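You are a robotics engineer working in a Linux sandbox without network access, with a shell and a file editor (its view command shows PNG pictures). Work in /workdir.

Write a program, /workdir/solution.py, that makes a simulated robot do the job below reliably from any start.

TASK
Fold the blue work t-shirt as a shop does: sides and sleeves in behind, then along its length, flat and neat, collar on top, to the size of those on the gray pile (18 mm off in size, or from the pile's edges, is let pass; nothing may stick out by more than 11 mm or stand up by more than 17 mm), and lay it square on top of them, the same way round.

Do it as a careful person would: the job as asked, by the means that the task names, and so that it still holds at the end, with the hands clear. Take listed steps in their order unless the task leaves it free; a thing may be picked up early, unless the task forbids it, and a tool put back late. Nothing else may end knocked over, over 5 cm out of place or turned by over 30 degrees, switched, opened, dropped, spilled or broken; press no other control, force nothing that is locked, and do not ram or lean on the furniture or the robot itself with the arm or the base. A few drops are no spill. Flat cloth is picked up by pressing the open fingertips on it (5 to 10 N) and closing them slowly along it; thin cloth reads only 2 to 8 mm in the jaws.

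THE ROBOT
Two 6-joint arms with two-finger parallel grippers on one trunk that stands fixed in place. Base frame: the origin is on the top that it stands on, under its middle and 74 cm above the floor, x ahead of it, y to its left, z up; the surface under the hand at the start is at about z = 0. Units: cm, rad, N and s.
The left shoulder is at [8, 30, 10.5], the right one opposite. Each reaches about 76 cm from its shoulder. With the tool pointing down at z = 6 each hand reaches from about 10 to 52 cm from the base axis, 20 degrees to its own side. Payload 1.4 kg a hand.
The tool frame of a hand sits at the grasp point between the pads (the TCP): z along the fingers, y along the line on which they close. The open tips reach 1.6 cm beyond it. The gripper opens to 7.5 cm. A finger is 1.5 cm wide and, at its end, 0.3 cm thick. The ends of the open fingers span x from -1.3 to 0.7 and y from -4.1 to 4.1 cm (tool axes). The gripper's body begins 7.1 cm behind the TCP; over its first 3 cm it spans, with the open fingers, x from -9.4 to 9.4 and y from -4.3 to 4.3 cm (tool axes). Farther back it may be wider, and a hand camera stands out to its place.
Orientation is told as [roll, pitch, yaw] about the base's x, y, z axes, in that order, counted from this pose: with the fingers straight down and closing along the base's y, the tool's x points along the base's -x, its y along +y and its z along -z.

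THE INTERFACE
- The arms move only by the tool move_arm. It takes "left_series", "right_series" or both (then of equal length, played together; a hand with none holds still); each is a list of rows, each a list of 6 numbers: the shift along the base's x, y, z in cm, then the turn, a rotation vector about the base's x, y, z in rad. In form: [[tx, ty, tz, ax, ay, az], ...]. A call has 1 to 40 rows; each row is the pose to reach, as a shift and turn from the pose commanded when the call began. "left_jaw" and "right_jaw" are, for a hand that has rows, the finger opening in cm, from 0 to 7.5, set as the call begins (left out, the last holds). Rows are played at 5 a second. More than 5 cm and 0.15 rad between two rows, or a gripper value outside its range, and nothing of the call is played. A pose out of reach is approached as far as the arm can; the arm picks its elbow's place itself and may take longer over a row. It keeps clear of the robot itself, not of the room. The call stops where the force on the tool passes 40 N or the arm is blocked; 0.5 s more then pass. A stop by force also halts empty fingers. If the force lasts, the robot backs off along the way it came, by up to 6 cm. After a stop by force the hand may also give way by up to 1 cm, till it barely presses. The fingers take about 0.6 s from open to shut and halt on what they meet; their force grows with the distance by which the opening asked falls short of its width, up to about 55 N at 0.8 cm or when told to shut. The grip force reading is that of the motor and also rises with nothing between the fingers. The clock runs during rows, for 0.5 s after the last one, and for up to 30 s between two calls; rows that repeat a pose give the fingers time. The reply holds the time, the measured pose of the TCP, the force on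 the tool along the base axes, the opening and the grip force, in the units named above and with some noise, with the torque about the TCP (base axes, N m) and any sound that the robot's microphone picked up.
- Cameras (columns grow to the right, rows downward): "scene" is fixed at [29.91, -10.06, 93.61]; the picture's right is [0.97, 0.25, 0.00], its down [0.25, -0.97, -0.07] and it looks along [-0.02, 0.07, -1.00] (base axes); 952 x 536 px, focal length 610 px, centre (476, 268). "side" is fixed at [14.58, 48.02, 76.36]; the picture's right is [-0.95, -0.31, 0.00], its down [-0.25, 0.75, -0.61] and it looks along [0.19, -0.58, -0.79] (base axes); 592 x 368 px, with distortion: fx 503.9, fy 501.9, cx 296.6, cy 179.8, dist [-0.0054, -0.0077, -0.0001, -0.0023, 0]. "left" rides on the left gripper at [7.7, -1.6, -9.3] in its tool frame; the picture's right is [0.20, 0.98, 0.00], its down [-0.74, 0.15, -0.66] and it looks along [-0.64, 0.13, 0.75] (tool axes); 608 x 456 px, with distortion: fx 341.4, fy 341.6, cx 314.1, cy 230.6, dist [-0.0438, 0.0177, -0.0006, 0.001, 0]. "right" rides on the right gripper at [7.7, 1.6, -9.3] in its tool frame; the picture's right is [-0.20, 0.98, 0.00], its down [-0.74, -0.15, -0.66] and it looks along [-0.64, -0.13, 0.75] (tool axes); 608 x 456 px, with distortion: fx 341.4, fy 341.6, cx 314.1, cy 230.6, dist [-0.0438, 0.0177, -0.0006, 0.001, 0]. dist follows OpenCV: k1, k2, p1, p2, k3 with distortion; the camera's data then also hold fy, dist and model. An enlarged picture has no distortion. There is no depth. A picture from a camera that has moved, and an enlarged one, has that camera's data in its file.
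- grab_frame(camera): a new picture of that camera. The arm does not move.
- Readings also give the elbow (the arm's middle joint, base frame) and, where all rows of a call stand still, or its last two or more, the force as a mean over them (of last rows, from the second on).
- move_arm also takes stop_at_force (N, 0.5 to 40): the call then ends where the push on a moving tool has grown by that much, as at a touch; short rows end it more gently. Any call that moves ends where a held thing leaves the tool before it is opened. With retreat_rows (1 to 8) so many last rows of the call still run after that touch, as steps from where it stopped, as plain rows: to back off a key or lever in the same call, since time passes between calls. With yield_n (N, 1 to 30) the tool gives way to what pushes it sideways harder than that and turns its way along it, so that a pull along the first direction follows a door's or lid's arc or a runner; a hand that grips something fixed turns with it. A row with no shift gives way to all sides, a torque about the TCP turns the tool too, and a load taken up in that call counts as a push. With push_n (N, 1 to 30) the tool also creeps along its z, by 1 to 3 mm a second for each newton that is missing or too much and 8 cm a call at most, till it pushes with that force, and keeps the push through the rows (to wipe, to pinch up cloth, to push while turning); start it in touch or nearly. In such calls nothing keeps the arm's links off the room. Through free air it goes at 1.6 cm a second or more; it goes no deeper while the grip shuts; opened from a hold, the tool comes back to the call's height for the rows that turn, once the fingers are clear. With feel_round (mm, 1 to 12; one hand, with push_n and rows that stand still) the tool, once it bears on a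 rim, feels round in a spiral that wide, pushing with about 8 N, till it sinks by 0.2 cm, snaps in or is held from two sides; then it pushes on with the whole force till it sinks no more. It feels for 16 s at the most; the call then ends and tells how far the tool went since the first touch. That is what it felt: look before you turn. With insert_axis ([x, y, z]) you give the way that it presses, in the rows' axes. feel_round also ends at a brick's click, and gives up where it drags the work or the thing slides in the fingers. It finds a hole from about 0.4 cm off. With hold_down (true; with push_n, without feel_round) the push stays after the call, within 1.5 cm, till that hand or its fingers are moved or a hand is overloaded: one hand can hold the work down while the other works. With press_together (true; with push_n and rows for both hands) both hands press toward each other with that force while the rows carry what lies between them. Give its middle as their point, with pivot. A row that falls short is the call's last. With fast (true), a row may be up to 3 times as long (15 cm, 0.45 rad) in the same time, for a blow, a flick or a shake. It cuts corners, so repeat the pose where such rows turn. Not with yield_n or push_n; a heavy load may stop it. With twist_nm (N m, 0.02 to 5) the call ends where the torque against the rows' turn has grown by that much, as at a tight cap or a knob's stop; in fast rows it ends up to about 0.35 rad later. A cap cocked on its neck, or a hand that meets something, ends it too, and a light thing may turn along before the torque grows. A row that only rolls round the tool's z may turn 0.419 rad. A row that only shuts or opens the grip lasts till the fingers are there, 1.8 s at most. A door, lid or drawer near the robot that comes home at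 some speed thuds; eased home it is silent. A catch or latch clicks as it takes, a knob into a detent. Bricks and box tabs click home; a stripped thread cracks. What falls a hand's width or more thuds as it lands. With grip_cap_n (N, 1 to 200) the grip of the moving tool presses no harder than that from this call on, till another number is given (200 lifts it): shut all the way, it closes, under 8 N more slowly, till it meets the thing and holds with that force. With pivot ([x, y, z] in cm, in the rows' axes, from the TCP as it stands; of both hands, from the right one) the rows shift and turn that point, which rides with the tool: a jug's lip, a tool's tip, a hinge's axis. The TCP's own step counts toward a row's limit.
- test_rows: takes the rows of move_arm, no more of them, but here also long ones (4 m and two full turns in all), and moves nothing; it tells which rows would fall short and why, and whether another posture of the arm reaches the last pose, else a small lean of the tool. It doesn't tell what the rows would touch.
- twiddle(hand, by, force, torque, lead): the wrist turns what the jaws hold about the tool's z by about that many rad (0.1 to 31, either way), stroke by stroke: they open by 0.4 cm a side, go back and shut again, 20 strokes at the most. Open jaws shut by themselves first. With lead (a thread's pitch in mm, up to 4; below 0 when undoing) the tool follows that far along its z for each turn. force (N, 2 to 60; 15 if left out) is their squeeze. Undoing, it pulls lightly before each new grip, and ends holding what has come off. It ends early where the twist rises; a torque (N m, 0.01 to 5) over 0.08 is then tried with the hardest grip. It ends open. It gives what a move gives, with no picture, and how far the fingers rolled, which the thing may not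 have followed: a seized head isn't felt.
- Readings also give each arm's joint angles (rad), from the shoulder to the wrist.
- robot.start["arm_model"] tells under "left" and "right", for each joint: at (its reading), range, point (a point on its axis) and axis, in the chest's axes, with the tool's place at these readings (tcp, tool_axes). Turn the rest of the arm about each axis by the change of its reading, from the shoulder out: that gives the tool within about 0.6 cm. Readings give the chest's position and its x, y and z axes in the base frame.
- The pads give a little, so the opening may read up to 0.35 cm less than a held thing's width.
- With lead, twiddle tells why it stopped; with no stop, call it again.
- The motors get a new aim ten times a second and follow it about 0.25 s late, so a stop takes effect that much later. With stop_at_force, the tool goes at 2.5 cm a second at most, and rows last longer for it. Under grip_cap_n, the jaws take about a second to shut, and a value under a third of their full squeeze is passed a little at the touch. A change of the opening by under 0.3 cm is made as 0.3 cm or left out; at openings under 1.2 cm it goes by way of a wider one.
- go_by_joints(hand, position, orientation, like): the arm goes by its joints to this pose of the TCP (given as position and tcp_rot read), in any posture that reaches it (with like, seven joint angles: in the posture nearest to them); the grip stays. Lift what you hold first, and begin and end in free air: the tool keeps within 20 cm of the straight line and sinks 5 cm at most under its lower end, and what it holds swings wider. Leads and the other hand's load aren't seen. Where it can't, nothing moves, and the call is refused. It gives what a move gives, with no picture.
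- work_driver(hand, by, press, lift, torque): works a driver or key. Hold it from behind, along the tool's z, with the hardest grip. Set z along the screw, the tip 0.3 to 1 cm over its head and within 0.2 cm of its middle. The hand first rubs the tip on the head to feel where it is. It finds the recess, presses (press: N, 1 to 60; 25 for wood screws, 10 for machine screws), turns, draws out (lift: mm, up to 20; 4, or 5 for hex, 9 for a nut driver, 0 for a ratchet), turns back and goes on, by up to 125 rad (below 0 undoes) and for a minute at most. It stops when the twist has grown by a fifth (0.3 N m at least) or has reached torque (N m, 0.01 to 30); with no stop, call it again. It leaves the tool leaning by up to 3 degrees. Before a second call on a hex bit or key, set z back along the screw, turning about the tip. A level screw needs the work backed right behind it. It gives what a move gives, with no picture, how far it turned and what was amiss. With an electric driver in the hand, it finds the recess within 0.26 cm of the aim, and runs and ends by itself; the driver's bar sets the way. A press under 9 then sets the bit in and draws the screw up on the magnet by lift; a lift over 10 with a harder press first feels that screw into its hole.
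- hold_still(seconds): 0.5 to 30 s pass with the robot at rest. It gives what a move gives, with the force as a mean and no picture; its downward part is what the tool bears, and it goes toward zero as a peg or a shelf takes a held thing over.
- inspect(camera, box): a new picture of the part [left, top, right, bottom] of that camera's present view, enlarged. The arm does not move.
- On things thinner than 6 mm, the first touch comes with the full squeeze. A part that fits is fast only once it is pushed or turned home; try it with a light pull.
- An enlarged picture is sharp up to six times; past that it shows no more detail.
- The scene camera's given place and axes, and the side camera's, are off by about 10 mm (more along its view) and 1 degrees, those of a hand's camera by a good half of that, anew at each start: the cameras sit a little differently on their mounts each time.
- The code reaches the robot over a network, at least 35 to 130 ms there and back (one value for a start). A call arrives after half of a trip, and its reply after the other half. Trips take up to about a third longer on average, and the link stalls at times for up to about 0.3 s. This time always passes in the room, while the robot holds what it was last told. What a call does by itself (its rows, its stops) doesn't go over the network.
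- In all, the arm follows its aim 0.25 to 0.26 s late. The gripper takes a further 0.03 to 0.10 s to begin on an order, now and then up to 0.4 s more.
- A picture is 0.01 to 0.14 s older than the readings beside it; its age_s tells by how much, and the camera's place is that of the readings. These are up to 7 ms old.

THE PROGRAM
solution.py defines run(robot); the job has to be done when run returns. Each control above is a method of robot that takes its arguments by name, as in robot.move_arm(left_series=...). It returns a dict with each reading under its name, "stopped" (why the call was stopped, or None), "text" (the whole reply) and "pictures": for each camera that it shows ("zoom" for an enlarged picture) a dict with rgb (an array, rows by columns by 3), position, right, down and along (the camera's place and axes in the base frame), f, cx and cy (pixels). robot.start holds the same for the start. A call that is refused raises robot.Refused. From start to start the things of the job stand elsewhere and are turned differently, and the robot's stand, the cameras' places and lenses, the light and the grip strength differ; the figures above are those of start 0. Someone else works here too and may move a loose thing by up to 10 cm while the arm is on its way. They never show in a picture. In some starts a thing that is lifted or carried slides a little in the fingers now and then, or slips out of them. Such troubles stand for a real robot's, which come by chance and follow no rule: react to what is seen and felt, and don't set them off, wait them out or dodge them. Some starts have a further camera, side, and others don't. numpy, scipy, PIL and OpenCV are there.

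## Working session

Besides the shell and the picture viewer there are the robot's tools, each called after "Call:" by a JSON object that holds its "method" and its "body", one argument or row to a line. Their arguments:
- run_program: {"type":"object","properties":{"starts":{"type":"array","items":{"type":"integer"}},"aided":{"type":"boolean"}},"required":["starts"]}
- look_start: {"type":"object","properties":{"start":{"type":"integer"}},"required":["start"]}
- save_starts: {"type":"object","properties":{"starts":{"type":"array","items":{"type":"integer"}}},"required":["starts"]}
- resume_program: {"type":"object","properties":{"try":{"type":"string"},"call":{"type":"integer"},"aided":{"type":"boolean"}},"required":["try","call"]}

Start 0 reads:
t: 0.0
left_position: [39.67, 29.66, 11.67]
left_tcp_rot: [-0.003, 0.014, 0.0]
left_ft_force: [0.2, 0.2, 0.2]
left_wrist_torque: [-0.02, 0.03, 0.0]
left_gripper_width: 7.5
left_grasp_force: 0.0
left_joint angles: [0.007, 0.44, 0.0, 1.321, 1.395, 1.567, 0.007]
left_elbow: [19.18, 29.9, 34.39]
right_position: [39.86, -29.67, 12.14]
right_tcp_rot: [0.003, 0.019, 0.0]
right_ft_force: [-0.6, 0.5, 0.4]
right_wrist_torque: [-0.01, -0.01, 0.03]
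right_gripper_width: 7.5
right_grasp_force: 0.0
right_joint angles: [0.007, 0.454, 0.0, 1.285, 1.424, 1.567, 0.007]
right_elbow: [19.61, -29.9, 34.21]
chest position: [0.01, -0.01, 10.51]
chest axes: [[1.0, 0.0, 0.0], [0.0, 1.0, 0.0], [0.0, 0.0, 1.0]]
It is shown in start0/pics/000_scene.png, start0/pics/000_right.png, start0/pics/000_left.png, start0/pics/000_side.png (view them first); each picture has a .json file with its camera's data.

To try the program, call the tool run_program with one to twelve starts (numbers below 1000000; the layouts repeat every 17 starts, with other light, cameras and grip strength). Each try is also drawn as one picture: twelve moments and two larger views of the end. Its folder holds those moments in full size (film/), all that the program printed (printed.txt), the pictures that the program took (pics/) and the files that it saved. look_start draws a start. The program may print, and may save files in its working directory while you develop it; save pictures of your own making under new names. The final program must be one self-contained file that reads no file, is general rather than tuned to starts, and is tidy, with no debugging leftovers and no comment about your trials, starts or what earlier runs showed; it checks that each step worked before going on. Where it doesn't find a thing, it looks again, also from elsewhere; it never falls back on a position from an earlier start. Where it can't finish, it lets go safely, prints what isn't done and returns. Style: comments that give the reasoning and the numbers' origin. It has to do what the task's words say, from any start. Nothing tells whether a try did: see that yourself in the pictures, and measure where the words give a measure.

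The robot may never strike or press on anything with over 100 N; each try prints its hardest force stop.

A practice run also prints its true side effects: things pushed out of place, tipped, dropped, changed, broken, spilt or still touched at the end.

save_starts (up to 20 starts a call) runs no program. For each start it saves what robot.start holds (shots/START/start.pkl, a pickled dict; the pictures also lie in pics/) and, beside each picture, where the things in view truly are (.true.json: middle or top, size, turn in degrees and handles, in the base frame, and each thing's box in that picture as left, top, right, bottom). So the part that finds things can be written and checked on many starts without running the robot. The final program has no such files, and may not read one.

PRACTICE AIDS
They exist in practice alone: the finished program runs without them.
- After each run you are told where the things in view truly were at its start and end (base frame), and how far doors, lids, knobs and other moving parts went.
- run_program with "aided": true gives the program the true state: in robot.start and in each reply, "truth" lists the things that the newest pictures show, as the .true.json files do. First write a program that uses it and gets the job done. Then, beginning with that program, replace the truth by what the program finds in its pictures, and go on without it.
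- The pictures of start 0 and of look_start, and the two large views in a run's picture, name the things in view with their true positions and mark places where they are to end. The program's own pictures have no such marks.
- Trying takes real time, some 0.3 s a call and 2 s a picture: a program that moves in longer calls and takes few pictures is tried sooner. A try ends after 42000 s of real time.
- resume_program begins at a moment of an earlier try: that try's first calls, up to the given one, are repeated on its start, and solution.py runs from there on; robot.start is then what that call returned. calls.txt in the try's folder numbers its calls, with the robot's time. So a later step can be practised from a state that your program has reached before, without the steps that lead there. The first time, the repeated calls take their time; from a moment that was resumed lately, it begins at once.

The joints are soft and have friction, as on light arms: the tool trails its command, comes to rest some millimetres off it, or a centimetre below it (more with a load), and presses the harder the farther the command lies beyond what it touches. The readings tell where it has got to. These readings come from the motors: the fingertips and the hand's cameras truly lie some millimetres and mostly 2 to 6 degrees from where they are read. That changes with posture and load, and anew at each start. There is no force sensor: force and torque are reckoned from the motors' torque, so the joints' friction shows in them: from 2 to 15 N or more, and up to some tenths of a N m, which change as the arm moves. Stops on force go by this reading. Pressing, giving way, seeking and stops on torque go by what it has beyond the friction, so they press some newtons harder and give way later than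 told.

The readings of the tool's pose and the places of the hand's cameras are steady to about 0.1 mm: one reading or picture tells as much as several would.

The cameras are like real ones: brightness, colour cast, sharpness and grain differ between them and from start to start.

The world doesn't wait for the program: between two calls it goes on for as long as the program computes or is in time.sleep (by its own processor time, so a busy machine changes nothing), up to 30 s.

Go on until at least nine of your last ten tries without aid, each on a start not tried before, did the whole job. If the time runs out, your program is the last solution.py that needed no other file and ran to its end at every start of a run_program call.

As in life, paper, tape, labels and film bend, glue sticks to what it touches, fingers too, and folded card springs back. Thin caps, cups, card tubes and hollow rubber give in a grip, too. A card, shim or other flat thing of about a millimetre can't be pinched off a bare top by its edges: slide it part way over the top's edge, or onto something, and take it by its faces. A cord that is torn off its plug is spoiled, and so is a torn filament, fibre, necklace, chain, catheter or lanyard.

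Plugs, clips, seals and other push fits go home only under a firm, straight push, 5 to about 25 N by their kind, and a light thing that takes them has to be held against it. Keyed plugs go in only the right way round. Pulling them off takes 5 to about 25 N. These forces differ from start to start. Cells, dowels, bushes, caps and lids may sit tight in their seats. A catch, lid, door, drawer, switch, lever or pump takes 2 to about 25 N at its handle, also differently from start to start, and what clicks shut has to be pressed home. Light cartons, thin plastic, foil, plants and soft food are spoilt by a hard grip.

```bash
cd /workdir; ls -laR . | head -50; cat start0/pics/*.json; nproc; free -g; python3 -V
```

```text
.:
total 16
drwxr-xr-x  4 agent agent 4096 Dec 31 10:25 .
drwxr-xr-x 22 root  root  4096 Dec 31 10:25 ..
drwxr-xr-x  2 agent agent 4096 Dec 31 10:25 pics
drwxr-xr-x  3 agent agent 4096 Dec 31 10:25 start0

./pics:
total 8
drwxr-xr-x 2 agent agent 4096 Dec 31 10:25 .
drwxr-xr-x 4 agent agent 4096 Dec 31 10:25 ..

./start0:
total 12
drwxr-xr-x 3 agent agent 4096 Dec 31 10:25 .
drwxr-xr-x 4 agent agent 4096 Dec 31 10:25 ..
drwxr-xr-x 2 agent agent 4096 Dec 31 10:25 pics

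./start0/pics:
total 1900
drwxr-xr-x 2 agent agent   4096 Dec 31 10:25 .
drwxr-xr-x 3 agent agent   4096 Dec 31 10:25 ..
-rw-r--r-- 1 agent agent    273 Jan  1  1970 000_left.json
-rw-r--r-- 1 agent agent 361782 Jan  1  1970 000_left.png
-rw-r--r-- 1 agent agent    275 Jan  1  1970 000_right.json
-rw-r--r-- 1 agent agent 368445 Jan  1  1970 000_right.png
-rw-r--r-- 1 agent agent    192 Jan  1  1970 000_scene.json
-rw-r--r-- 1 agent agent 835336 Jan  1  1970 000_scene.png
-rw-r--r-- 1 agent agent    274 Jan  1  1970 000_side.json
-rw-r--r-- 1 agent agent 350524 Jan  1  1970 000_side.png
{"position": [32.0, 28.15, 21.18], "right": [-0.2018, 0.9794, -0.0008], "down": [0.7477, 0.1545, 0.6458], "along": [0.6327, 0.1298, -0.7635], "f": 341.4, "cx": 314.1, "cy": 230.6, "fy": 341.6, "dist": [-0.0438, 0.0177, -0.0006, 0.001, 0], "model": "radial", "age_s": 0.097}{"position": [32.29, -28.15, 21.59], "right": [0.2046, 0.9789, -0.0008], "down": [0.7503, -0.1563, 0.6424], "along": [0.6287, -0.132, -0.7663], "f": 341.4, "cx": 314.1, "cy": 230.6, "fy": 341.6, "dist": [-0.0438, 0.0177, -0.0006, 0.001, 0], "model": "radial", "age_s": 0.079}{"position": [29.91, -10.06, 93.61], "right": [0.9678, 0.2517, 0.0], "down": [0.251, -0.9654, -0.07], "along": [-0.0176, 0.0677, -0.9975], "f": 609.7, "cx": 476.0, "cy": 268.0, "age_s": 0.112}{"position": [14.58, 48.02, 76.36], "right": [-0.9496, -0.3133, 0.0], "down": [-0.2483, 0.7525, -0.61], "along": [0.1911, -0.5793, -0.7924], "f": 503.9, "cx": 296.6, "cy": 179.8, "fy": 501.9, "dist": [-0.0054, -0.0077, -0.0001, -0.0023, 0], "model": "radial", "age_s": 0.11}2
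               total        used        free      shared  buff/cache   available
Mem:               3           0           3           0           0           3
Swap:              0           0           0
Python 3.13.15
```

View /workdir/start0/pics/000_scene.png

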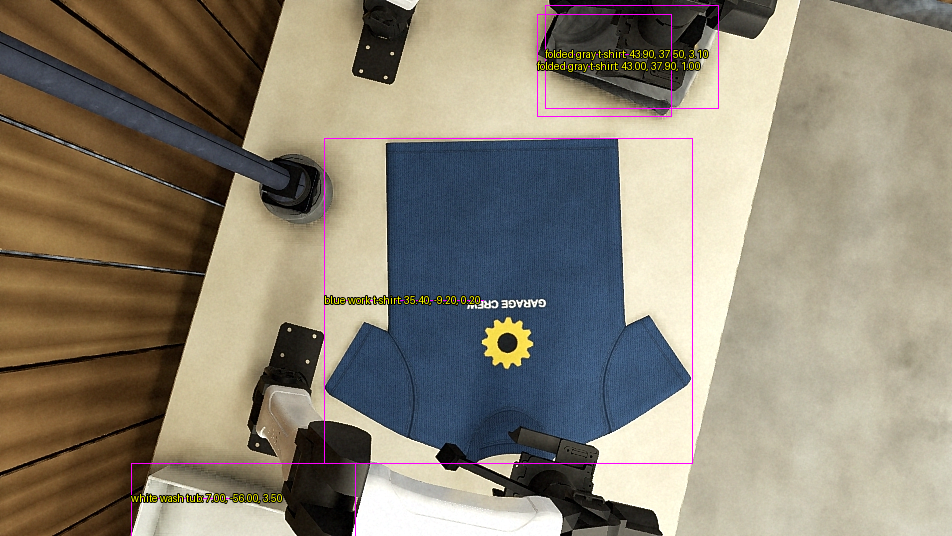

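View /workdir/start0/pics/000_side.png

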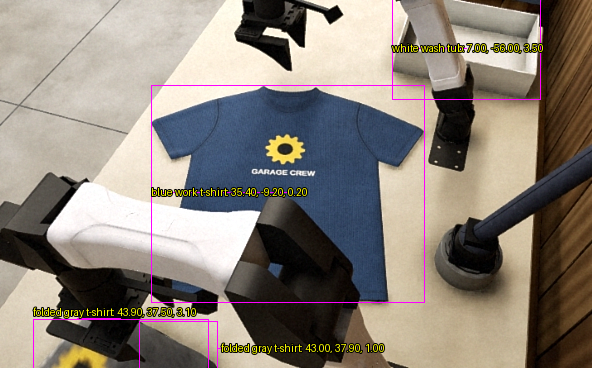

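View /workdir/start0/pics/000_left.png

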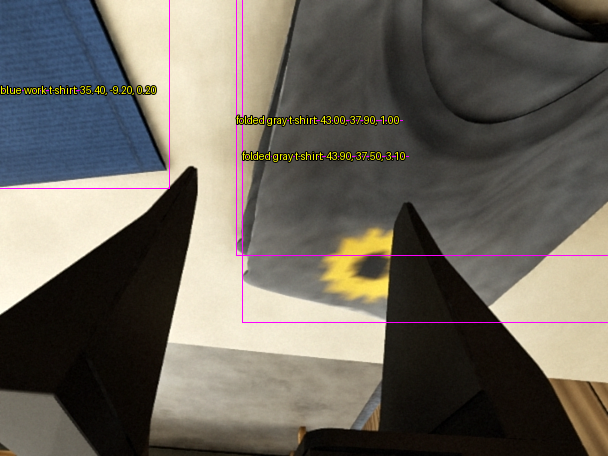

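View /workdir/start0/pics/000_right.png

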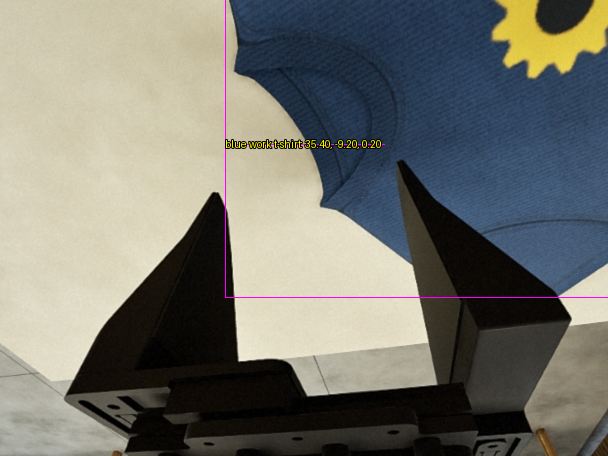

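Call:
{"method": "save_starts", "body": {
  "starts": [0,1,2,3,4,5,6,7,8,9,10,11,12,13,14,15,16,17,18,19]
}}

```text
shots/0: start.pkl, pics/000_scene.true.json, pics/000_right.true.json, pics/000_left.true.json, pics/000_side.true.json
shots/1: start.pkl, pics/000_scene.true.json, pics/000_right.true.json, pics/000_left.true.json, pics/000_side.true.json
shots/2: start.pkl, pics/000_scene.true.json, pics/000_right.true.json, pics/000_left.true.json, pics/000_side.true.json
shots/3: start.pkl, pics/000_scene.true.json, pics/000_right.true.json, pics/000_left.true.json, pics/000_side.true.json
shots/4: start.pkl, pics/000_scene.true.json, pics/000_right.true.json, pics/000_left.true.json, pics/000_side.true.json
shots/5: start.pkl, pics/000_scene.true.json, pics/000_right.true.json, pics/000_left.true.json, pics/000_side.true.json
shots/6: start.pkl, pics/000_scene.true.json, pics/000_right.true.json, pics/000_left.true.json, pics/000_side.true.json
shots/7: start.pkl, pics/000_scene.true.json, pics/000_right.true.json, pics/000_left.true.json, pics/000_side.true.json
shots/8: start.pkl, pics/000_scene.true.json, pics/000_right.true.json, pics/000_left.true.json, pics/000_side.true.json
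shots/9: start.pkl, pics/000_scene.true.json, pics/000_right.true.json, pics/000_left.true.json, pics/000_side.true.json
shots/10: start.pkl, pics/000_scene.true.json, pics/000_right.true.json, pics/000_left.true.json, pics/000_side.true.json
shots/11: start.pkl, pics/000_scene.true.json, pics/000_right.true.json, pics/000_left.true.json, pics/000_side.true.json
shots/12: start.pkl, pics/000_scene.true.json, pics/000_right.true.json, pics/000_left.true.json, pics/000_side.true.json
shots/13: start.pkl, pics/000_scene.true.json, pics/000_right.true.json, pics/000_left.true.json, pics/000_side.true.json
shots/14: start.pkl, pics/000_scene.true.json, pics/000_right.true.json, pics/000_left.true.json, pics/000_side.true.json
shots/15: start.pkl, pics/000_scene.true.json, pics/000_right.true.json, pics/000_left.true.json, pics/000_side.true.json
shots/16: start.pkl, pics/000_scene.true.json, pics/000_right.true.json, pics/000_left.true.json, pics/000_side.true.json
shots/17: start.pkl, pics/000_scene.true.json, pics/000_right.true.json, pics/000_left.true.json, pics/000_side.true.json
shots/18: start.pkl, pics/000_scene.true.json, pics/000_right.true.json, pics/000_left.true.json, pics/000_side.true.json
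shots/19: start.pkl, pics/000_scene.true.json, pics/000_right.true.json, pics/000_left.true.json, pics/000_side.true.json
```

```bash
cd /workdir; ls shots/0 shots/0/pics; cat shots/0/pics/*.true.json; python3 -c "
import pickle
d=pickle.load(open('shots/0/start.pkl','rb'))
for k,v in d.items():
    if k=='pictures':
        for c,p in v.items(): print(c,{a:(b if a!='rgb' else b.shape) for a,b in p.items()})
    else: print(k,v)
"; pip list 2>/dev/null
```

```text
shots/0:
pics
start.pkl

shots/0/pics:
000_left.json
000_left.png
000_left.true.json
000_right.json
000_right.png
000_right.true.json
000_scene.json
000_scene.png
000_scene.true.json
000_side.json
000_side.png
000_side.true.json
{"time_s": 0.0, "things": [{"name": "blue work t-shirt", "centre": [35.4, -9.2, 0.2], "corners": [[65.3, -13.8, 0.3], [45.9, 20.8, 0.2], [10.8, 10.8, 0.3], [12.5, -28.9, 0.3]], "top_z": 0.8, "own_corners": [[45.9, 20.8, 0.2], [10.8, 10.8, 0.3], [12.5, -28.9, 0.3], [65.3, -13.8, 0.3]], "lies_open": 1.0, "neck": [41.6, -30.7, 0.2], "box": [-3, -8, 169, 188]}, {"name": "folded gray t-shirt", "centre": [43.9, 37.5, 3.1], "size": [21.5, 24.4, 2.1], "yaw": 80.0, "tilt": 0, "foot_top_z": [2.1, 4.1], "box": [242, -9, 633, 322]}, {"name": "folded gray t-shirt", "centre": [43.0, 37.9, 1.0], "size": [21.5, 24.4, 2.1], "yaw": 78.0, "tilt": 0, "foot_top_z": [-0.2, 2.2], "box": [236, -9, 617, 255]}, {"name": "white wash tub", "centre": [7.0, -56.0, 3.5], "size": [22.4, 29.4, 7.0], "yaw": 90.0, "tilt": 0, "foot_top_z": [0.0, 7.0]}]}{"time_s": 0.0, "things": [{"name": "blue work t-shirt", "centre": [35.4, -9.2, 0.2], "corners": [[65.3, -13.8, 0.3], [45.9, 20.8, 0.2], [10.8, 10.8, 0.3], [12.5, -28.9, 0.3]], "top_z": 0.8, "own_corners": [[45.9, 20.8, 0.2], [10.8, 10.8, 0.3], [12.5, -28.9, 0.3], [65.3,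 -13.8, 0.3]], "lies_open": 1.0, "neck": [41.6, -30.7, 0.2], "box": [225, -9, 633, 297]}, {"name": "folded gray t-shirt", "centre": [43.9, 37.5, 3.1], "size": [21.5, 24.4, 2.1], "yaw": 80.0, "tilt": 0, "foot_top_z": [2.1, 4.1]}, {"name": "folded gray t-shirt", "centre": [43.0, 37.9, 1.0], "size": [21.5, 24.4, 2.1], "yaw": 78.0, "tilt": 0, "foot_top_z": [-0.2, 2.2]}, {"name": "white wash tub", "centre": [7.0, -56.0, 3.5], "size": [22.4, 29.4, 7.0], "yaw": 90.0, "tilt": 0, "foot_top_z": [0.0, 7.0]}]}{"time_s": 0.0, "things": [{"name": "blue work t-shirt", "centre": [35.4, -9.2, 0.2], "corners": [[65.3, -13.8, 0.3], [45.9, 20.8, 0.2], [10.8, 10.8, 0.3], [12.5, -28.9, 0.3]], "top_z": 0.8, "own_corners": [[45.9, 20.8, 0.2], [10.8, 10.8, 0.3], [12.5, -28.9, 0.3], [65.3, -13.8, 0.3]], "lies_open": 1.0, "neck": [41.6, -30.7, 0.2], "box": [324, 138, 692, 463]}, {"name": "folded gray t-shirt", "centre": [43.9, 37.5, 3.1], "size": [21.5, 24.4, 2.1], "yaw": 80.0, "tilt": 0, "foot_top_z": [2.1, 4.1], "box": [545, 5, 718, 108]}, {"name": "folded gray t-shirt", "centre": [43.0, 37.9, 1.0], "size": [21.5, 24.4, 2.1], "yaw": 78.0, "tilt": 0, "foot_top_z": [-0.2, 2.2], "box": [537, 14, 671, 116]}, {"name": "white wash tub", "centre": [7.0, -56.0, 3.5], "size": [22.4, 29.4, 7.0], "yaw": 90.0, "tilt": 0, "foot_top_z": [0.0, 7.0], "box": [131, 463, 355, 536]}]}{"time_s": 0.0, "things": [{"name": "blue work t-shirt", "centre": [35.4, -9.2, 0.2], "corners": [[65.3, -13.8, 0.3], [45.9, 20.8, 0.2], [10.8, 10.8, 0.3], [12.5, -28.9, 0.3]], "top_z": 0.8, "own_corners": [[45.9, 20.8, 0.2], [10.8, 10.8, 0.3], [12.5, -28.9, 0.3], [65.3, -13.8, 0.3]], "lies_open": 1.0, "neck": [41.6, -30.7, 0.2], "box": [151, 85, 424, 302]}, {"name": "folded gray t-shirt", "centre": [43.9, 37.5, 3.1], "size": [21.5, 24.4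, 2.1], "yaw": 80.0, "tilt": 0, "foot_top_z": [2.1, 4.1], "box": [33, 319, 208, 372]}, {"name": "folded gray t-shirt", "centre": [43.0, 37.9, 1.0], "size": [21.5, 24.4, 2.1], "yaw": 78.0, "tilt": 0, "foot_top_z": [-0.2, 2.2], "box": [139, 321, 217, 372]}, {"name": "white wash tub", "centre": [7.0, -56.0, 3.5], "size": [22.4, 29.4, 7.0], "yaw": 90.0, "tilt": 0, "foot_top_z": [0.0, 7.0], "box": [392, -3, 540, 99]}]}stopped None
text t: 0.0
left_position: [39.67, 29.66, 11.67]
left_tcp_rot: [-0.003, 0.014, 0.0]
left_ft_force: [0.2, 0.2, 0.2]
left_wrist_torque: [-0.02, 0.03, 0.0]
left_gripper_width: 7.5
left_grasp_force: 0.0
left_joint angles: [0.007, 0.44, 0.0, 1.321, 1.395, 1.567, 0.007]
left_elbow: [19.18, 29.9, 34.39]
right_position: [39.86, -29.67, 12.14]
right_tcp_rot: [0.003, 0.019, 0.0]
right_ft_force: [-0.6, 0.5, 0.4]
right_wrist_torque: [-0.01, -0.01, 0.03]
right_gripper_width: 7.5
right_grasp_force: 0.0
right_joint angles: [0.007, 0.454, 0.0, 1.285, 1.424, 1.567, 0.007]
right_elbow: [19.61, -29.9, 34.21]
chest position: [0.01, -0.01, 10.51]
chest axes: [[1.0, 0.0, 0.0], [0.0, 1.0, 0.0], [0.0, 0.0, 1.0]]
t 0.0
left_position [39.67, 29.66, 11.67]
left_tcp_rot [-0.003, 0.014, 0.0]
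left_ft_force [0.2, 0.2, 0.2]
left_wrist_torque [-0.02, 0.03, 0.0]
left_gripper_width 7.5
left_grasp_force 0.0
left_joint angles [0.007, 0.44, 0.0, 1.321, 1.395, 1.567, 0.007]
left_elbow [19.18, 29.9, 34.39]
right_position [39.86, -29.67, 12.14]
right_tcp_rot [0.003, 0.019, 0.0]
right_ft_force [-0.6, 0.5, 0.4]
right_wrist_torque [-0.01, -0.01, 0.03]
right_gripper_width 7.5
right_grasp_force 0.0
right_joint angles [0.007, 0.454, 0.0, 1.285, 1.424, 1.567, 0.007]
right_elbow [19.61, -29.9, 34.21]
chest position [0.01, -0.01, 10.51]
chest axes [[1.0, 0.0, 0.0], [0.0, 1.0, 0.0], [0.0, 0.0, 1.0]]
scene {'position': array([ 29.91, -10.06,  93.61]), 'right': array([0.9678, 0.2517, 0.    ]), 'down': array([ 0.251 , -0.9654, -0.07  ]), 'along': array([-0.0176,  0.0677, -0.9975]), 'f': 609.7, 'cx': 476.0, 'cy': 268.0, 'age_s': 0.112, 'rgb': (536, 952, 3)}
right {'position': array([ 32.29, -28.15,  21.59]), 'right': array([ 2.046e-01,  9.789e-01, -8.000e-04]), 'down': array([ 0.7503, -0.1563,  0.6424]), 'along': array([ 0.6287, -0.132 , -0.7663]), 'f': 341.4, 'cx': 314.1, 'cy': 230.6, 'fy': 341.6, 'dist': array([-0.0438,  0.0177, -0.0006,  0.001 ,  0.    ]), 'model': 'radial', 'age_s': 0.079, 'rgb': (456, 608, 3)}
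left {'position': array([32.  , 28.15, 21.18]), 'right': array([-2.018e-01,  9.794e-01, -8.000e-04]), 'down': array([0.7477, 0.1545, 0.6458]), 'along': array([ 0.6327,  0.1298, -0.7635]), 'f': 341.4, 'cx': 314.1, 'cy': 230.6, 'fy': 341.6, 'dist': array([-0.0438,  0.0177, -0.0006,  0.001 ,  0.    ]), 'model': 'radial', 'age_s': 0.097, 'rgb': (456, 608, 3)}
side {'position': array([14.58, 48.02, 76.36]), 'right': array([-0.9496, -0.3133,  0.    ]), 'down': array([-0.2483,  0.7525, -0.61  ]), 'along': array([ 0.1911, -0.5793, -0.7924]), 'f': 503.9, 'cx': 296.6, 'cy': 179.8, 'fy': 501.9, 'dist': array([-0.0054, -0.0077, -0.0001, -0.0023,  0.    ]), 'model': 'radial', 'age_s': 0.11, 'rgb': (368, 592, 3)}
arm_model {'left': {'at': [0.00716, 0.43965, 0.0, 1.32191, 1.39469, 1.56731, 0.00733], 'range': [[-2.58309, 3.01942], [-1.53589, 2.05949], [0.0, 0.0], [0.03491, 3.05433], [-1.53589, 1.53589], [0.03491, 3.10669], [-2.05949, 2.05949]], 'point': [[6.0, 30.0, -4.09], [8.0, 29.98, 0.0], [8.0, 29.98, 0.0], [19.24, 29.9, 23.89], [44.43, 29.72, 25.14], [48.27, 29.7, 17.68], [44.27, 29.71, 14.21]], 'axis': [[0.0, 0.0, -1.0], [0.0072, 1.0, 0.0], [0.0, 0.0, 0.0], [0.0072, 1.0, 0.0], [0.0072, 1.0, 0.0], [0.9999, -0.0072, -0.0146], [0.0147, 0.0034, 0.9999]], 'slides': [False, False, False, False, False, False, False], 'tcp': [39.68, 29.67, 1.17], 'tool_axes': [[-0.9999, -0.0001, 0.0147], [-0.0001, 1.0, -0.0034], [-0.0147, -0.0034, -0.9999]]}, 'right': {'at': [0.00698, 0.45326, 0.0, 1.28404, 1.42349, 1.56731, 0.00716], 'range': [[-2.58309, 3.01942], [-1.53589, 2.05949], [0.0, 0.0], [0.03491, 3.05433], [-1.53589, 1.53589], [0.03491, 3.10669], [-2.05949, 2.05949]], 'point': [[6.0, -30.0, -4.09], [8.0, -29.98, 0.0], [8.0, -29.98, 0.0], [19.56, -29.9, 23.74], [44.72, -29.72, 25.59], [48.52, -29.7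, 18.12], [44.51, -29.72, 14.66]], 'axis': [[0.0, 0.0, 1.0], [-0.0071, 1.0, 0.0], [0.0, 0.0, 0.0], [-0.0071, 1.0, 0.0], [-0.0071, 1.0, 0.0], [-0.9998, -0.0071, 0.0193], [-0.0193, 0.0034, -0.9998]], 'slides': [False, False, False, False, False, False, False], 'tcp': [39.85, -29.67, 1.65], 'tool_axes': [[-0.9998, 0.0, 0.0193], [0.0001, 1.0, 0.0034], [-0.0193, 0.0034, -0.9998]]}}
```

```bash
cd /workdir; python3 -c "
import json,glob
for s in range(20):
    seen={}
    for f in glob.glob(f'shots/{s}/pics/*.true.json'):
        d=json.load(open(f))
        if isinstance(d,dict): d=d.get('things',d)
        for t in d:
            t=dict(t); t.pop('box',None)
            seen[json.dumps(t)]=1
    print(s)
    for k in sorted(seen): print('   ',k)
"
python3 -c "
from PIL import Image
for n,rng in enumerate([range(0,6),range(6,12),range(12,18)]):
    M=Image.new('RGB',(952*2,536*3))
    for i,s in enumerate(rng):
        M.paste(Image.open(f'shots/{s}/pics/000_scene.png'),((i%2)*952,(i//2)*536))
    M.save(f'pics/m{n}.png')
"
```

```text
0
    {"name": "blue work t-shirt", "centre": [35.4, -9.2, 0.2], "corners": [[65.3, -13.8, 0.3], [45.9, 20.8, 0.2], [10.8, 10.8, 0.3], [12.5, -28.9, 0.3]], "top_z": 0.8, "own_corners": [[45.9, 20.8, 0.2], [10.8, 10.8, 0.3], [12.5, -28.9, 0.3], [65.3, -13.8, 0.3]], "lies_open": 1.0, "neck": [41.6, -30.7, 0.2]}
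    {"name": "folded gray t-shirt", "centre": [43.0, 37.9, 1.0], "size": [21.5, 24.4, 2.1], "yaw": 78.0, "tilt": 0, "foot_top_z": [-0.2, 2.2]}
    {"name": "folded gray t-shirt", "centre": [43.9, 37.5, 3.1], "size": [21.5, 24.4, 2.1], "yaw": 80.0, "tilt": 0, "foot_top_z": [2.1, 4.1]}
    {"name": "white wash tub", "centre": [7.0, -56.0, 3.5], "size": [22.4, 29.4, 7.0], "yaw": 90.0, "tilt": 0, "foot_top_z": [0.0, 7.0]}
1
    {"name": "blue work t-shirt", "centre": [33.9, -8.8, 0.2], "corners": [[63.9, -12.0, 0.3], [42.9, 21.7, 0.2], [8.3, 10.0, 0.3], [11.9, -29.5, 0.3]], "top_z": 0.8, "own_corners": [[42.9, 21.7, 0.2], [8.3, 10.0, 0.3], [11.9, -29.5, 0.3], [63.9, -12.0, 0.3]], "lies_open": 1.0, "neck": [41.0, -30.0, 0.2]}
    {"name": "folded gray t-shirt", "centre": [42.8, 40.2, 1.0], "size": [21.5, 24.4, 2.1], "yaw": 106.0, "tilt": 0, "foot_top_z": [-0.2, 2.2]}
    {"name": "folded gray t-shirt", "centre": [43.7, 41.5, 3.1], "size": [21.5, 24.4, 2.1], "yaw": 109.0, "tilt": 0, "foot_top_z": [2.1, 4.1]}
    {"name": "white wash tub", "centre": [7.0, -56.0, 3.5], "size": [22.4, 29.4, 7.0], "yaw": 90.0, "tilt": 0, "foot_top_z": [0.0, 7.0]}
2
    {"name": "blue work t-shirt", "centre": [38.2, -10.4, 0.2], "corners": [[67.2, -18.9, 0.3], [52.4, 18.0, 0.2], [16.4, 12.6, 0.3], [13.0, -27.0, 0.3]], "top_z": 0.8, "own_corners": [[52.4, 18.0, 0.2], [16.4, 12.6, 0.3], [13.0, -27.0, 0.3], [67.2, -18.9, 0.3]], "lies_open": 1.0, "neck": [41.5, -32.5, 0.2]}
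    {"name": "folded gray t-shirt", "centre": [47.1, 36.5, 1.0], "size": [21.5, 24.4, 2.1], "yaw": 94.0, "tilt": 0, "foot_top_z": [-0.2, 2.2]}
    {"name": "folded gray t-shirt", "centre": [48.3, 37.5, 3.1], "size": [21.5, 24.4, 2.1], "yaw": 97.0, "tilt": 0, "foot_top_z": [2.1, 4.1]}
    {"name": "white wash tub", "centre": [7.0, -56.0, 3.5], "size": [22.4, 29.4, 7.0], "yaw": 90.0, "tilt": 0, "foot_top_z": [0.0, 7.0]}
3
    {"name": "blue work t-shirt", "centre": [34.2, -31.6, 0.2], "corners": [[63.6, -38.4, 0.3], [46.8, -2.5, 0.2], [11.1, -9.9, 0.3], [9.9, -49.6, 0.3]], "top_z": 0.8, "own_corners": [[46.8, -2.5, 0.2], [11.1, -9.9, 0.3], [9.9, -49.6, 0.3], [63.6, -38.4, 0.3]], "lies_open": 1.0, "neck": [38.7, -53.5, 0.2]}
    {"name": "folded gray t-shirt", "centre": [42.0, 24.6, 1.0], "size": [21.5, 24.4, 2.1], "yaw": 73.0, "tilt": 0, "foot_top_z": [-0.2, 2.2]}
    {"name": "folded gray t-shirt", "centre": [42.9, 24.5, 3.1], "size": [21.5, 24.4, 2.1], "yaw": 76.0, "tilt": 0, "foot_top_z": [2.1, 4.1]}
4
    {"name": "blue work t-shirt", "centre": [36.7, -12.1, 0.2], "corners": [[66.4, -17.6, 0.3], [48.0, 17.6, 0.2], [12.6, 8.6, 0.3], [13.3, -31.1, 0.3]], "top_z": 0.8, "own_corners": [[48.0, 17.6, 0.2], [12.6, 8.6, 0.3], [13.3, -31.1, 0.3], [66.4, -17.6, 0.3]], "lies_open": 1.0, "neck": [42.3, -33.8, 0.2]}
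    {"name": "folded gray t-shirt", "centre": [44.9, 38.1, 1.0], "size": [21.5, 24.4, 2.1], "yaw": 80.0, "tilt": 0, "foot_top_z": [-0.2, 2.2]}
    {"name": "folded gray t-shirt", "centre": [45.8, 37.7, 3.1], "size": [21.5, 24.4, 2.1], "yaw": 83.0, "tilt": 0, "foot_top_z": [2.1, 4.1]}
    {"name": "white wash tub", "centre": [7.0, -56.0, 3.5], "size": [22.4, 29.4, 7.0], "yaw": 90.0, "tilt": 0, "foot_top_z": [0.0, 7.0]}
5
    {"name": "blue work t-shirt", "centre": [35.9, -9.4, 0.2], "corners": [[65.7, -13.9, 0.3], [46.1, 20.7, 0.2], [11.1, 10.5, 0.3], [13.0, -29.2, 0.2]], "top_z": 0.8, "own_corners": [[46.1, 20.7, 0.2], [11.1, 10.5, 0.3], [13.0, -29.2, 0.2], [65.7, -13.9, 0.3]], "lies_open": 1.0, "neck": [42.1, -30.9, 0.2]}
    {"name": "folded gray t-shirt", "centre": [40.0, 37.4, 1.0], "size": [21.5, 24.4, 2.1], "yaw": 99.0, "tilt": 0, "foot_top_z": [-0.2, 2.2]}
    {"name": "folded gray t-shirt", "centre": [41.1, 38.7, 3.1], "size": [21.5, 24.4, 2.1], "yaw": 102.0, "tilt": 0, "foot_top_z": [2.1, 4.1]}
    {"name": "white wash tub", "centre": [7.0, -56.0, 3.5], "size": [22.4, 29.4, 7.0], "yaw": 90.0, "tilt": 0, "foot_top_z": [0.0, 7.0]}
6
    {"name": "blue work t-shirt", "centre": [36.0, -31.0, 0.2], "corners": [[64.9, -39.8, 0.3], [50.5, -2.8, 0.2], [14.4, -7.8, 0.3], [10.6, -47.3, 0.3]], "top_z": 0.8, "own_corners": [[50.5, -2.8, 0.2], [14.4, -7.8, 0.3], [10.6, -47.3, 0.3], [64.9, -39.8, 0.3]], "lies_open": 1.0, "neck": [39.1, -53.2, 0.2]}
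    {"name": "folded gray t-shirt", "centre": [36.7, 21.9, 1.0], "size": [21.5, 24.4, 2.1], "yaw": 66.0, "tilt": 0, "foot_top_z": [-0.2, 2.2]}
    {"name": "folded gray t-shirt", "centre": [37.7, 22.2, 3.1], "size": [21.5, 24.4, 2.1], "yaw": 69.0, "tilt": 0, "foot_top_z": [2.1, 4.1]}
7
    {"name": "blue work t-shirt", "centre": [38.9, -11.7, 0.2], "corners": [[67.9, -20.2, 0.3], [53.2, 16.7, 0.2], [17.1, 11.3, 0.3], [13.6, -28.2, 0.3]], "top_z": 0.8, "own_corners": [[53.2, 16.7, 0.2], [17.1, 11.3, 0.3], [13.6, -28.2, 0.3], [67.9, -20.2, 0.3]], "lies_open": 1.0, "neck": [42.2, -33.9, 0.2]}
    {"name": "folded gray t-shirt", "centre": [43.2, 39.7, 1.0], "size": [21.5, 24.4, 2.1], "yaw": 106.0, "tilt": 0, "foot_top_z": [-0.2, 2.2]}
    {"name": "folded gray t-shirt", "centre": [44.1, 41.0, 3.1], "size": [21.5, 24.4, 2.1], "yaw": 109.0, "tilt": 0, "foot_top_z": [2.1, 4.1]}
    {"name": "white wash tub", "centre": [7.0, -56.0, 3.5], "size": [22.4, 29.4, 7.0], "yaw": 90.0, "tilt": 0, "foot_top_z": [0.0, 7.0]}
8
    {"name": "blue work t-shirt", "centre": [36.9, -7.3, 0.2], "corners": [[66.0, -15.2, 0.3], [50.5, 21.4, 0.2], [14.5, 15.2, 0.3], [11.9, -24.4, 0.3]], "top_z": 0.8, "own_corners": [[50.5, 21.4, 0.2], [14.5, 15.2, 0.3], [11.9, -24.4, 0.3], [66.0, -15.2, 0.3]], "lies_open": 1.0, "neck": [40.6, -29.4, 0.2]}
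    {"name": "folded gray t-shirt", "centre": [44.0, 40.6, 1.0], "size": [21.5, 24.4, 2.1], "yaw": 116.0, "tilt": 0, "foot_top_z": [-0.2, 2.2]}
    {"name": "folded gray t-shirt", "centre": [44.6, 41.4, 3.1], "size": [21.5, 24.4, 2.1], "yaw": 118.0, "tilt": 0, "foot_top_z": [2.1, 4.1]}
    {"name": "white wash tub", "centre": [7.0, -56.0, 3.5], "size": [22.4, 29.4, 7.0], "yaw": 90.0, "tilt": 0, "foot_top_z": [0.0, 7.0]}
9
    {"name": "blue work t-shirt", "centre": [34.9, -9.5, 0.2], "corners": [[64.8, -13.4, 0.3], [44.6, 20.8, 0.2], [9.7, 9.9, 0.3], [12.4, -29.7, 0.3]], "top_z": 0.8, "own_corners": [[44.6, 20.8, 0.2], [9.7, 9.9, 0.3], [12.4, -29.7, 0.3], [64.8, -13.4, 0.3]], "lies_open": 1.0, "neck": [41.5, -30.9, 0.2]}
    {"name": "folded gray t-shirt", "centre": [38.1, 40.4, 1.0], "size": [21.5, 24.4, 2.1], "yaw": 81.0, "tilt": 0, "foot_top_z": [-0.2, 2.2]}
    {"name": "folded gray t-shirt", "centre": [39.1, 40.1, 3.1], "size": [21.5, 24.4, 2.1], "yaw": 84.0, "tilt": 0, "foot_top_z": [2.1, 4.1]}
    {"name": "white wash tub", "centre": [7.0, -56.0, 3.5], "size": [22.4, 29.4, 7.0], "yaw": 90.0, "tilt": 0, "foot_top_z": [0.0, 7.0]}
10
    {"name": "blue work t-shirt", "centre": [37.6, -11.6, 0.2], "corners": [[67.0, -18.5, 0.3], [50.2, 17.5, 0.2], [14.5, 10.2, 0.3], [13.3, -29.5, 0.3]], "top_z": 0.8, "own_corners": [[50.2, 17.5, 0.2], [14.5, 10.2, 0.3], [13.3, -29.5, 0.3], [67.0, -18.5, 0.3]], "lies_open": 1.0, "neck": [42.1, -33.5, 0.2]}
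    {"name": "folded gray t-shirt", "centre": [35.1, 38.1, 1.0], "size": [21.5, 24.4, 2.1], "yaw": 65.0, "tilt": 0, "foot_top_z": [-0.2, 2.2]}
    {"name": "folded gray t-shirt", "centre": [36.2, 38.5, 3.1], "size": [21.5, 24.4, 2.1], "yaw": 68.0, "tilt": 0, "foot_top_z": [2.1, 4.1]}
11
    {"name": "blue work t-shirt", "centre": [34.0, -11.0, 0.2], "corners": [[64.0, -14.2, 0.3], [42.9, 19.5, 0.2], [8.4, 7.8, 0.3], [12.1, -31.8, 0.3]], "top_z": 0.8, "own_corners": [[42.9, 19.5, 0.2], [8.4, 7.8, 0.3], [12.1, -31.8, 0.3], [64.0, -14.2, 0.3]], "lies_open": 1.0, "neck": [41.2, -32.2, 0.2]}
    {"name": "folded gray t-shirt", "centre": [44.3, 37.7, 1.0], "size": [21.5, 24.4, 2.1], "yaw": 87.0, "tilt": 0, "foot_top_z": [-0.2, 2.2]}
    {"name": "folded gray t-shirt", "centre": [45.2, 38.1, 3.1], "size": [21.5, 24.4, 2.1], "yaw": 90.0, "tilt": 0, "foot_top_z": [2.1, 4.1]}
    {"name": "white wash tub", "centre": [7.0, -56.0, 3.5], "size": [22.4, 29.4, 7.0], "yaw": 90.0, "tilt": 0, "foot_top_z": [0.0, 7.0]}
12
    {"name": "blue work t-shirt", "centre": [39.0, -6.6, 0.2], "corners": [[68.1, -14.9, 0.3], [53.0, 21.9, 0.2], [17.0, 16.2, 0.3], [13.9, -23.4, 0.3]], "top_z": 0.8, "own_corners": [[53.0, 21.9, 0.2], [17.0, 16.2, 0.3], [13.9, -23.4, 0.3], [68.1, -14.9, 0.3]], "lies_open": 1.0, "neck": [42.5, -28.7, 0.2]}
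    {"name": "folded gray t-shirt", "centre": [40.8, 38.4, 1.0], "size": [21.5, 24.4, 2.1], "yaw": 102.0, "tilt": 0, "foot_top_z": [-0.2, 2.2]}
    {"name": "folded gray t-shirt", "centre": [41.9, 39.7, 3.1], "size": [21.5, 24.4, 2.1], "yaw": 105.0, "tilt": 0, "foot_top_z": [2.1, 4.1]}
    {"name": "white wash tub", "centre": [7.0, -56.0, 3.5], "size": [22.4, 29.4, 7.0], "yaw": 90.0, "tilt": 0, "foot_top_z": [0.0, 7.0]}
13
    {"name": "blue work t-shirt", "centre": [38.6, -6.2, 0.2], "corners": [[67.3, -15.7, 0.3], [53.8, 21.6, 0.2], [17.6, 17.6, 0.3], [12.7, -21.9, 0.3]], "top_z": 0.8, "own_corners": [[53.8, 21.6, 0.2], [17.6, 17.6, 0.3], [12.7, -21.9, 0.3], [67.3, -15.7, 0.3]], "lies_open": 1.0, "neck": [41.1, -28.5, 0.2]}
    {"name": "folded gray t-shirt", "centre": [44.9, 37.2, 1.0], "size": [21.5, 24.4, 2.1], "yaw": 80.0, "tilt": 0, "foot_top_z": [-0.2, 2.2]}
    {"name": "folded gray t-shirt", "centre": [45.8, 36.9, 3.1], "size": [21.5, 24.4, 2.1], "yaw": 83.0, "tilt": 0, "foot_top_z": [2.1, 4.1]}
    {"name": "white wash tub", "centre": [7.0, -56.0, 3.5], "size": [22.4, 29.4, 7.0], "yaw": 90.0, "tilt": 0, "foot_top_z": [0.0, 7.0]}
14
    {"name": "blue work t-shirt", "centre": [34.1, -9.9, 0.2], "corners": [[64.1, -13.1, 0.3], [43.1, 20.6, 0.2], [8.5, 8.9, 0.3], [12.1, -30.6, 0.3]], "top_z": 0.8, "own_corners": [[43.1, 20.6, 0.2], [8.5, 8.9, 0.3], [12.1, -30.6, 0.3], [64.1, -13.1, 0.3]], "lies_open": 1.0, "neck": [41.2, -31.1, 0.2]}
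    {"name": "folded gray t-shirt", "centre": [46.0, 41.2, 1.0], "size": [21.5, 24.4, 2.1], "yaw": 74.0, "tilt": 0, "foot_top_z": [-0.2, 2.2]}
    {"name": "folded gray t-shirt", "centre": [46.9, 41.0, 3.1], "size": [21.5, 24.4, 2.1], "yaw": 76.0, "tilt": 0, "foot_top_z": [2.1, 4.1]}
    {"name": "white wash tub", "centre": [7.0, -56.0, 3.5], "size": [22.4, 29.4, 7.0], "yaw": 90.0, "tilt": 0, "foot_top_z": [0.0, 7.0]}
15
    {"name": "blue work t-shirt", "centre": [37.8, -10.6, 0.2], "corners": [[66.7, -19.6, 0.3], [52.6, 17.5, 0.2], [16.4, 12.8, 0.3], [12.2, -26.7, 0.3]], "top_z": 0.8, "own_corners": [[52.6, 17.5, 0.2], [16.4, 12.8, 0.3], [12.2, -26.7, 0.3], [66.7, -19.6, 0.3]], "lies_open": 1.0, "neck": [40.7, -32.8, 0.2]}
    {"name": "folded gray t-shirt", "centre": [46.4, 43.1, 1.0], "size": [21.5, 24.4, 2.1], "yaw": 82.0, "tilt": 0, "foot_top_z": [-0.2, 2.2]}
    {"name": "folded gray t-shirt", "centre": [47.3, 43.0, 3.1], "size": [21.5, 24.4, 2.1], "yaw": 85.0, "tilt": 0, "foot_top_z": [2.1, 4.1]}
    {"name": "white wash tub", "centre": [7.0, -56.0, 3.5], "size": [22.4, 29.4, 7.0], "yaw": 90.0, "tilt": 0, "foot_top_z": [0.0, 7.0]}
16
    {"name": "blue work t-shirt", "centre": [37.5, -7.6, 0.2], "corners": [[66.3, -16.9, 0.3], [52.5, 20.3, 0.2], [16.3, 16.0, 0.3], [11.8, -23.4, 0.3]], "top_z": 0.8, "own_corners": [[52.5, 20.3, 0.2], [16.3, 16.0, 0.3], [11.8, -23.4, 0.3], [66.3, -16.9, 0.3]], "lies_open": 1.0, "neck": [40.2, -29.8, 0.2]}
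    {"name": "folded gray t-shirt", "centre": [42.2, 42.4, 1.0], "size": [21.5, 24.4, 2.1], "yaw": 113.0, "tilt": 0, "foot_top_z": [-0.2, 2.2]}
    {"name": "folded gray t-shirt", "centre": [42.9, 43.2, 3.1], "size": [21.5, 24.4, 2.1], "yaw": 116.0, "tilt": 0, "foot_top_z": [2.1, 4.1]}
    {"name": "white wash tub", "centre": [7.0, -56.0, 3.5], "size": [22.4, 29.4, 7.0], "yaw": 90.0, "tilt": 0, "foot_top_z": [0.0, 7.0]}
17
    {"name": "blue work t-shirt", "centre": [35.4, -9.2, 0.2], "corners": [[65.3, -13.8, 0.3], [45.9, 20.8, 0.2], [10.8, 10.8, 0.3], [12.5, -28.9, 0.3]], "top_z": 0.8, "own_corners": [[45.9, 20.8, 0.2], [10.8, 10.8, 0.3], [12.5, -28.9, 0.3], [65.3, -13.8, 0.3]], "lies_open": 1.0, "neck": [41.6, -30.7, 0.2]}
    {"name": "folded gray t-shirt", "centre": [43.0, 37.9, 1.0], "size": [21.5, 24.4, 2.1], "yaw": 78.0, "tilt": 0, "foot_top_z": [-0.2, 2.2]}
    {"name": "folded gray t-shirt", "centre": [43.9, 37.5, 3.1], "size": [21.5, 24.4, 2.1], "yaw": 80.0, "tilt": 0, "foot_top_z": [2.1, 4.1]}
    {"name": "white wash tub", "centre": [7.0, -56.0, 3.5], "size": [22.4, 29.4, 7.0], "yaw": 90.0, "tilt": 0, "foot_top_z": [0.0, 7.0]}
18
    {"name": "blue work t-shirt", "centre": [33.9, -8.8, 0.2], "corners": [[63.9, -12.0, 0.3], [42.9, 21.7, 0.2], [8.3, 10.0, 0.3], [11.9, -29.5, 0.3]], "top_z": 0.8, "own_corners": [[42.9, 21.7, 0.2], [8.3, 10.0, 0.3], [11.9, -29.5, 0.3], [63.9, -12.0, 0.3]], "lies_open": 1.0, "neck": [41.0, -30.0, 0.2]}
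    {"name": "folded gray t-shirt", "centre": [42.8, 40.2, 1.0], "size": [21.5, 24.4, 2.1], "yaw": 106.0, "tilt": 0, "foot_top_z": [-0.2, 2.2]}
    {"name": "folded gray t-shirt", "centre": [43.7, 41.5, 3.1], "size": [21.5, 24.4, 2.1], "yaw": 109.0, "tilt": 0, "foot_top_z": [2.1, 4.1]}
    {"name": "white wash tub", "centre": [7.0, -56.0, 3.5], "size": [22.4, 29.4, 7.0], "yaw": 90.0, "tilt": 0, "foot_top_z": [0.0, 7.0]}
19
    {"name": "blue work t-shirt", "centre": [38.2, -10.4, 0.2], "corners": [[67.2, -18.9, 0.3], [52.4, 18.0, 0.2], [16.4, 12.6, 0.3], [13.0, -27.0, 0.3]], "top_z": 0.8, "own_corners": [[52.4, 18.0, 0.2], [16.4, 12.6, 0.3], [13.0, -27.0, 0.3], [67.2, -18.9, 0.3]], "lies_open": 1.0, "neck": [41.5, -32.5, 0.2]}
    {"name": "folded gray t-shirt", "centre": [47.1, 36.5, 1.0], "size": [21.5, 24.4, 2.1], "yaw": 94.0, "tilt": 0, "foot_top_z": [-0.2, 2.2]}
    {"name": "folded gray t-shirt", "centre": [48.3, 37.5, 3.1], "size": [21.5, 24.4, 2.1], "yaw": 97.0, "tilt": 0, "foot_top_z": [2.1, 4.1]}
    {"name": "white wash tub", "centre": [7.0, -56.0, 3.5], "size": [22.4, 29.4, 7.0], "yaw": 90.0, "tilt": 0, "foot_top_z": [0.0, 7.0]}
```

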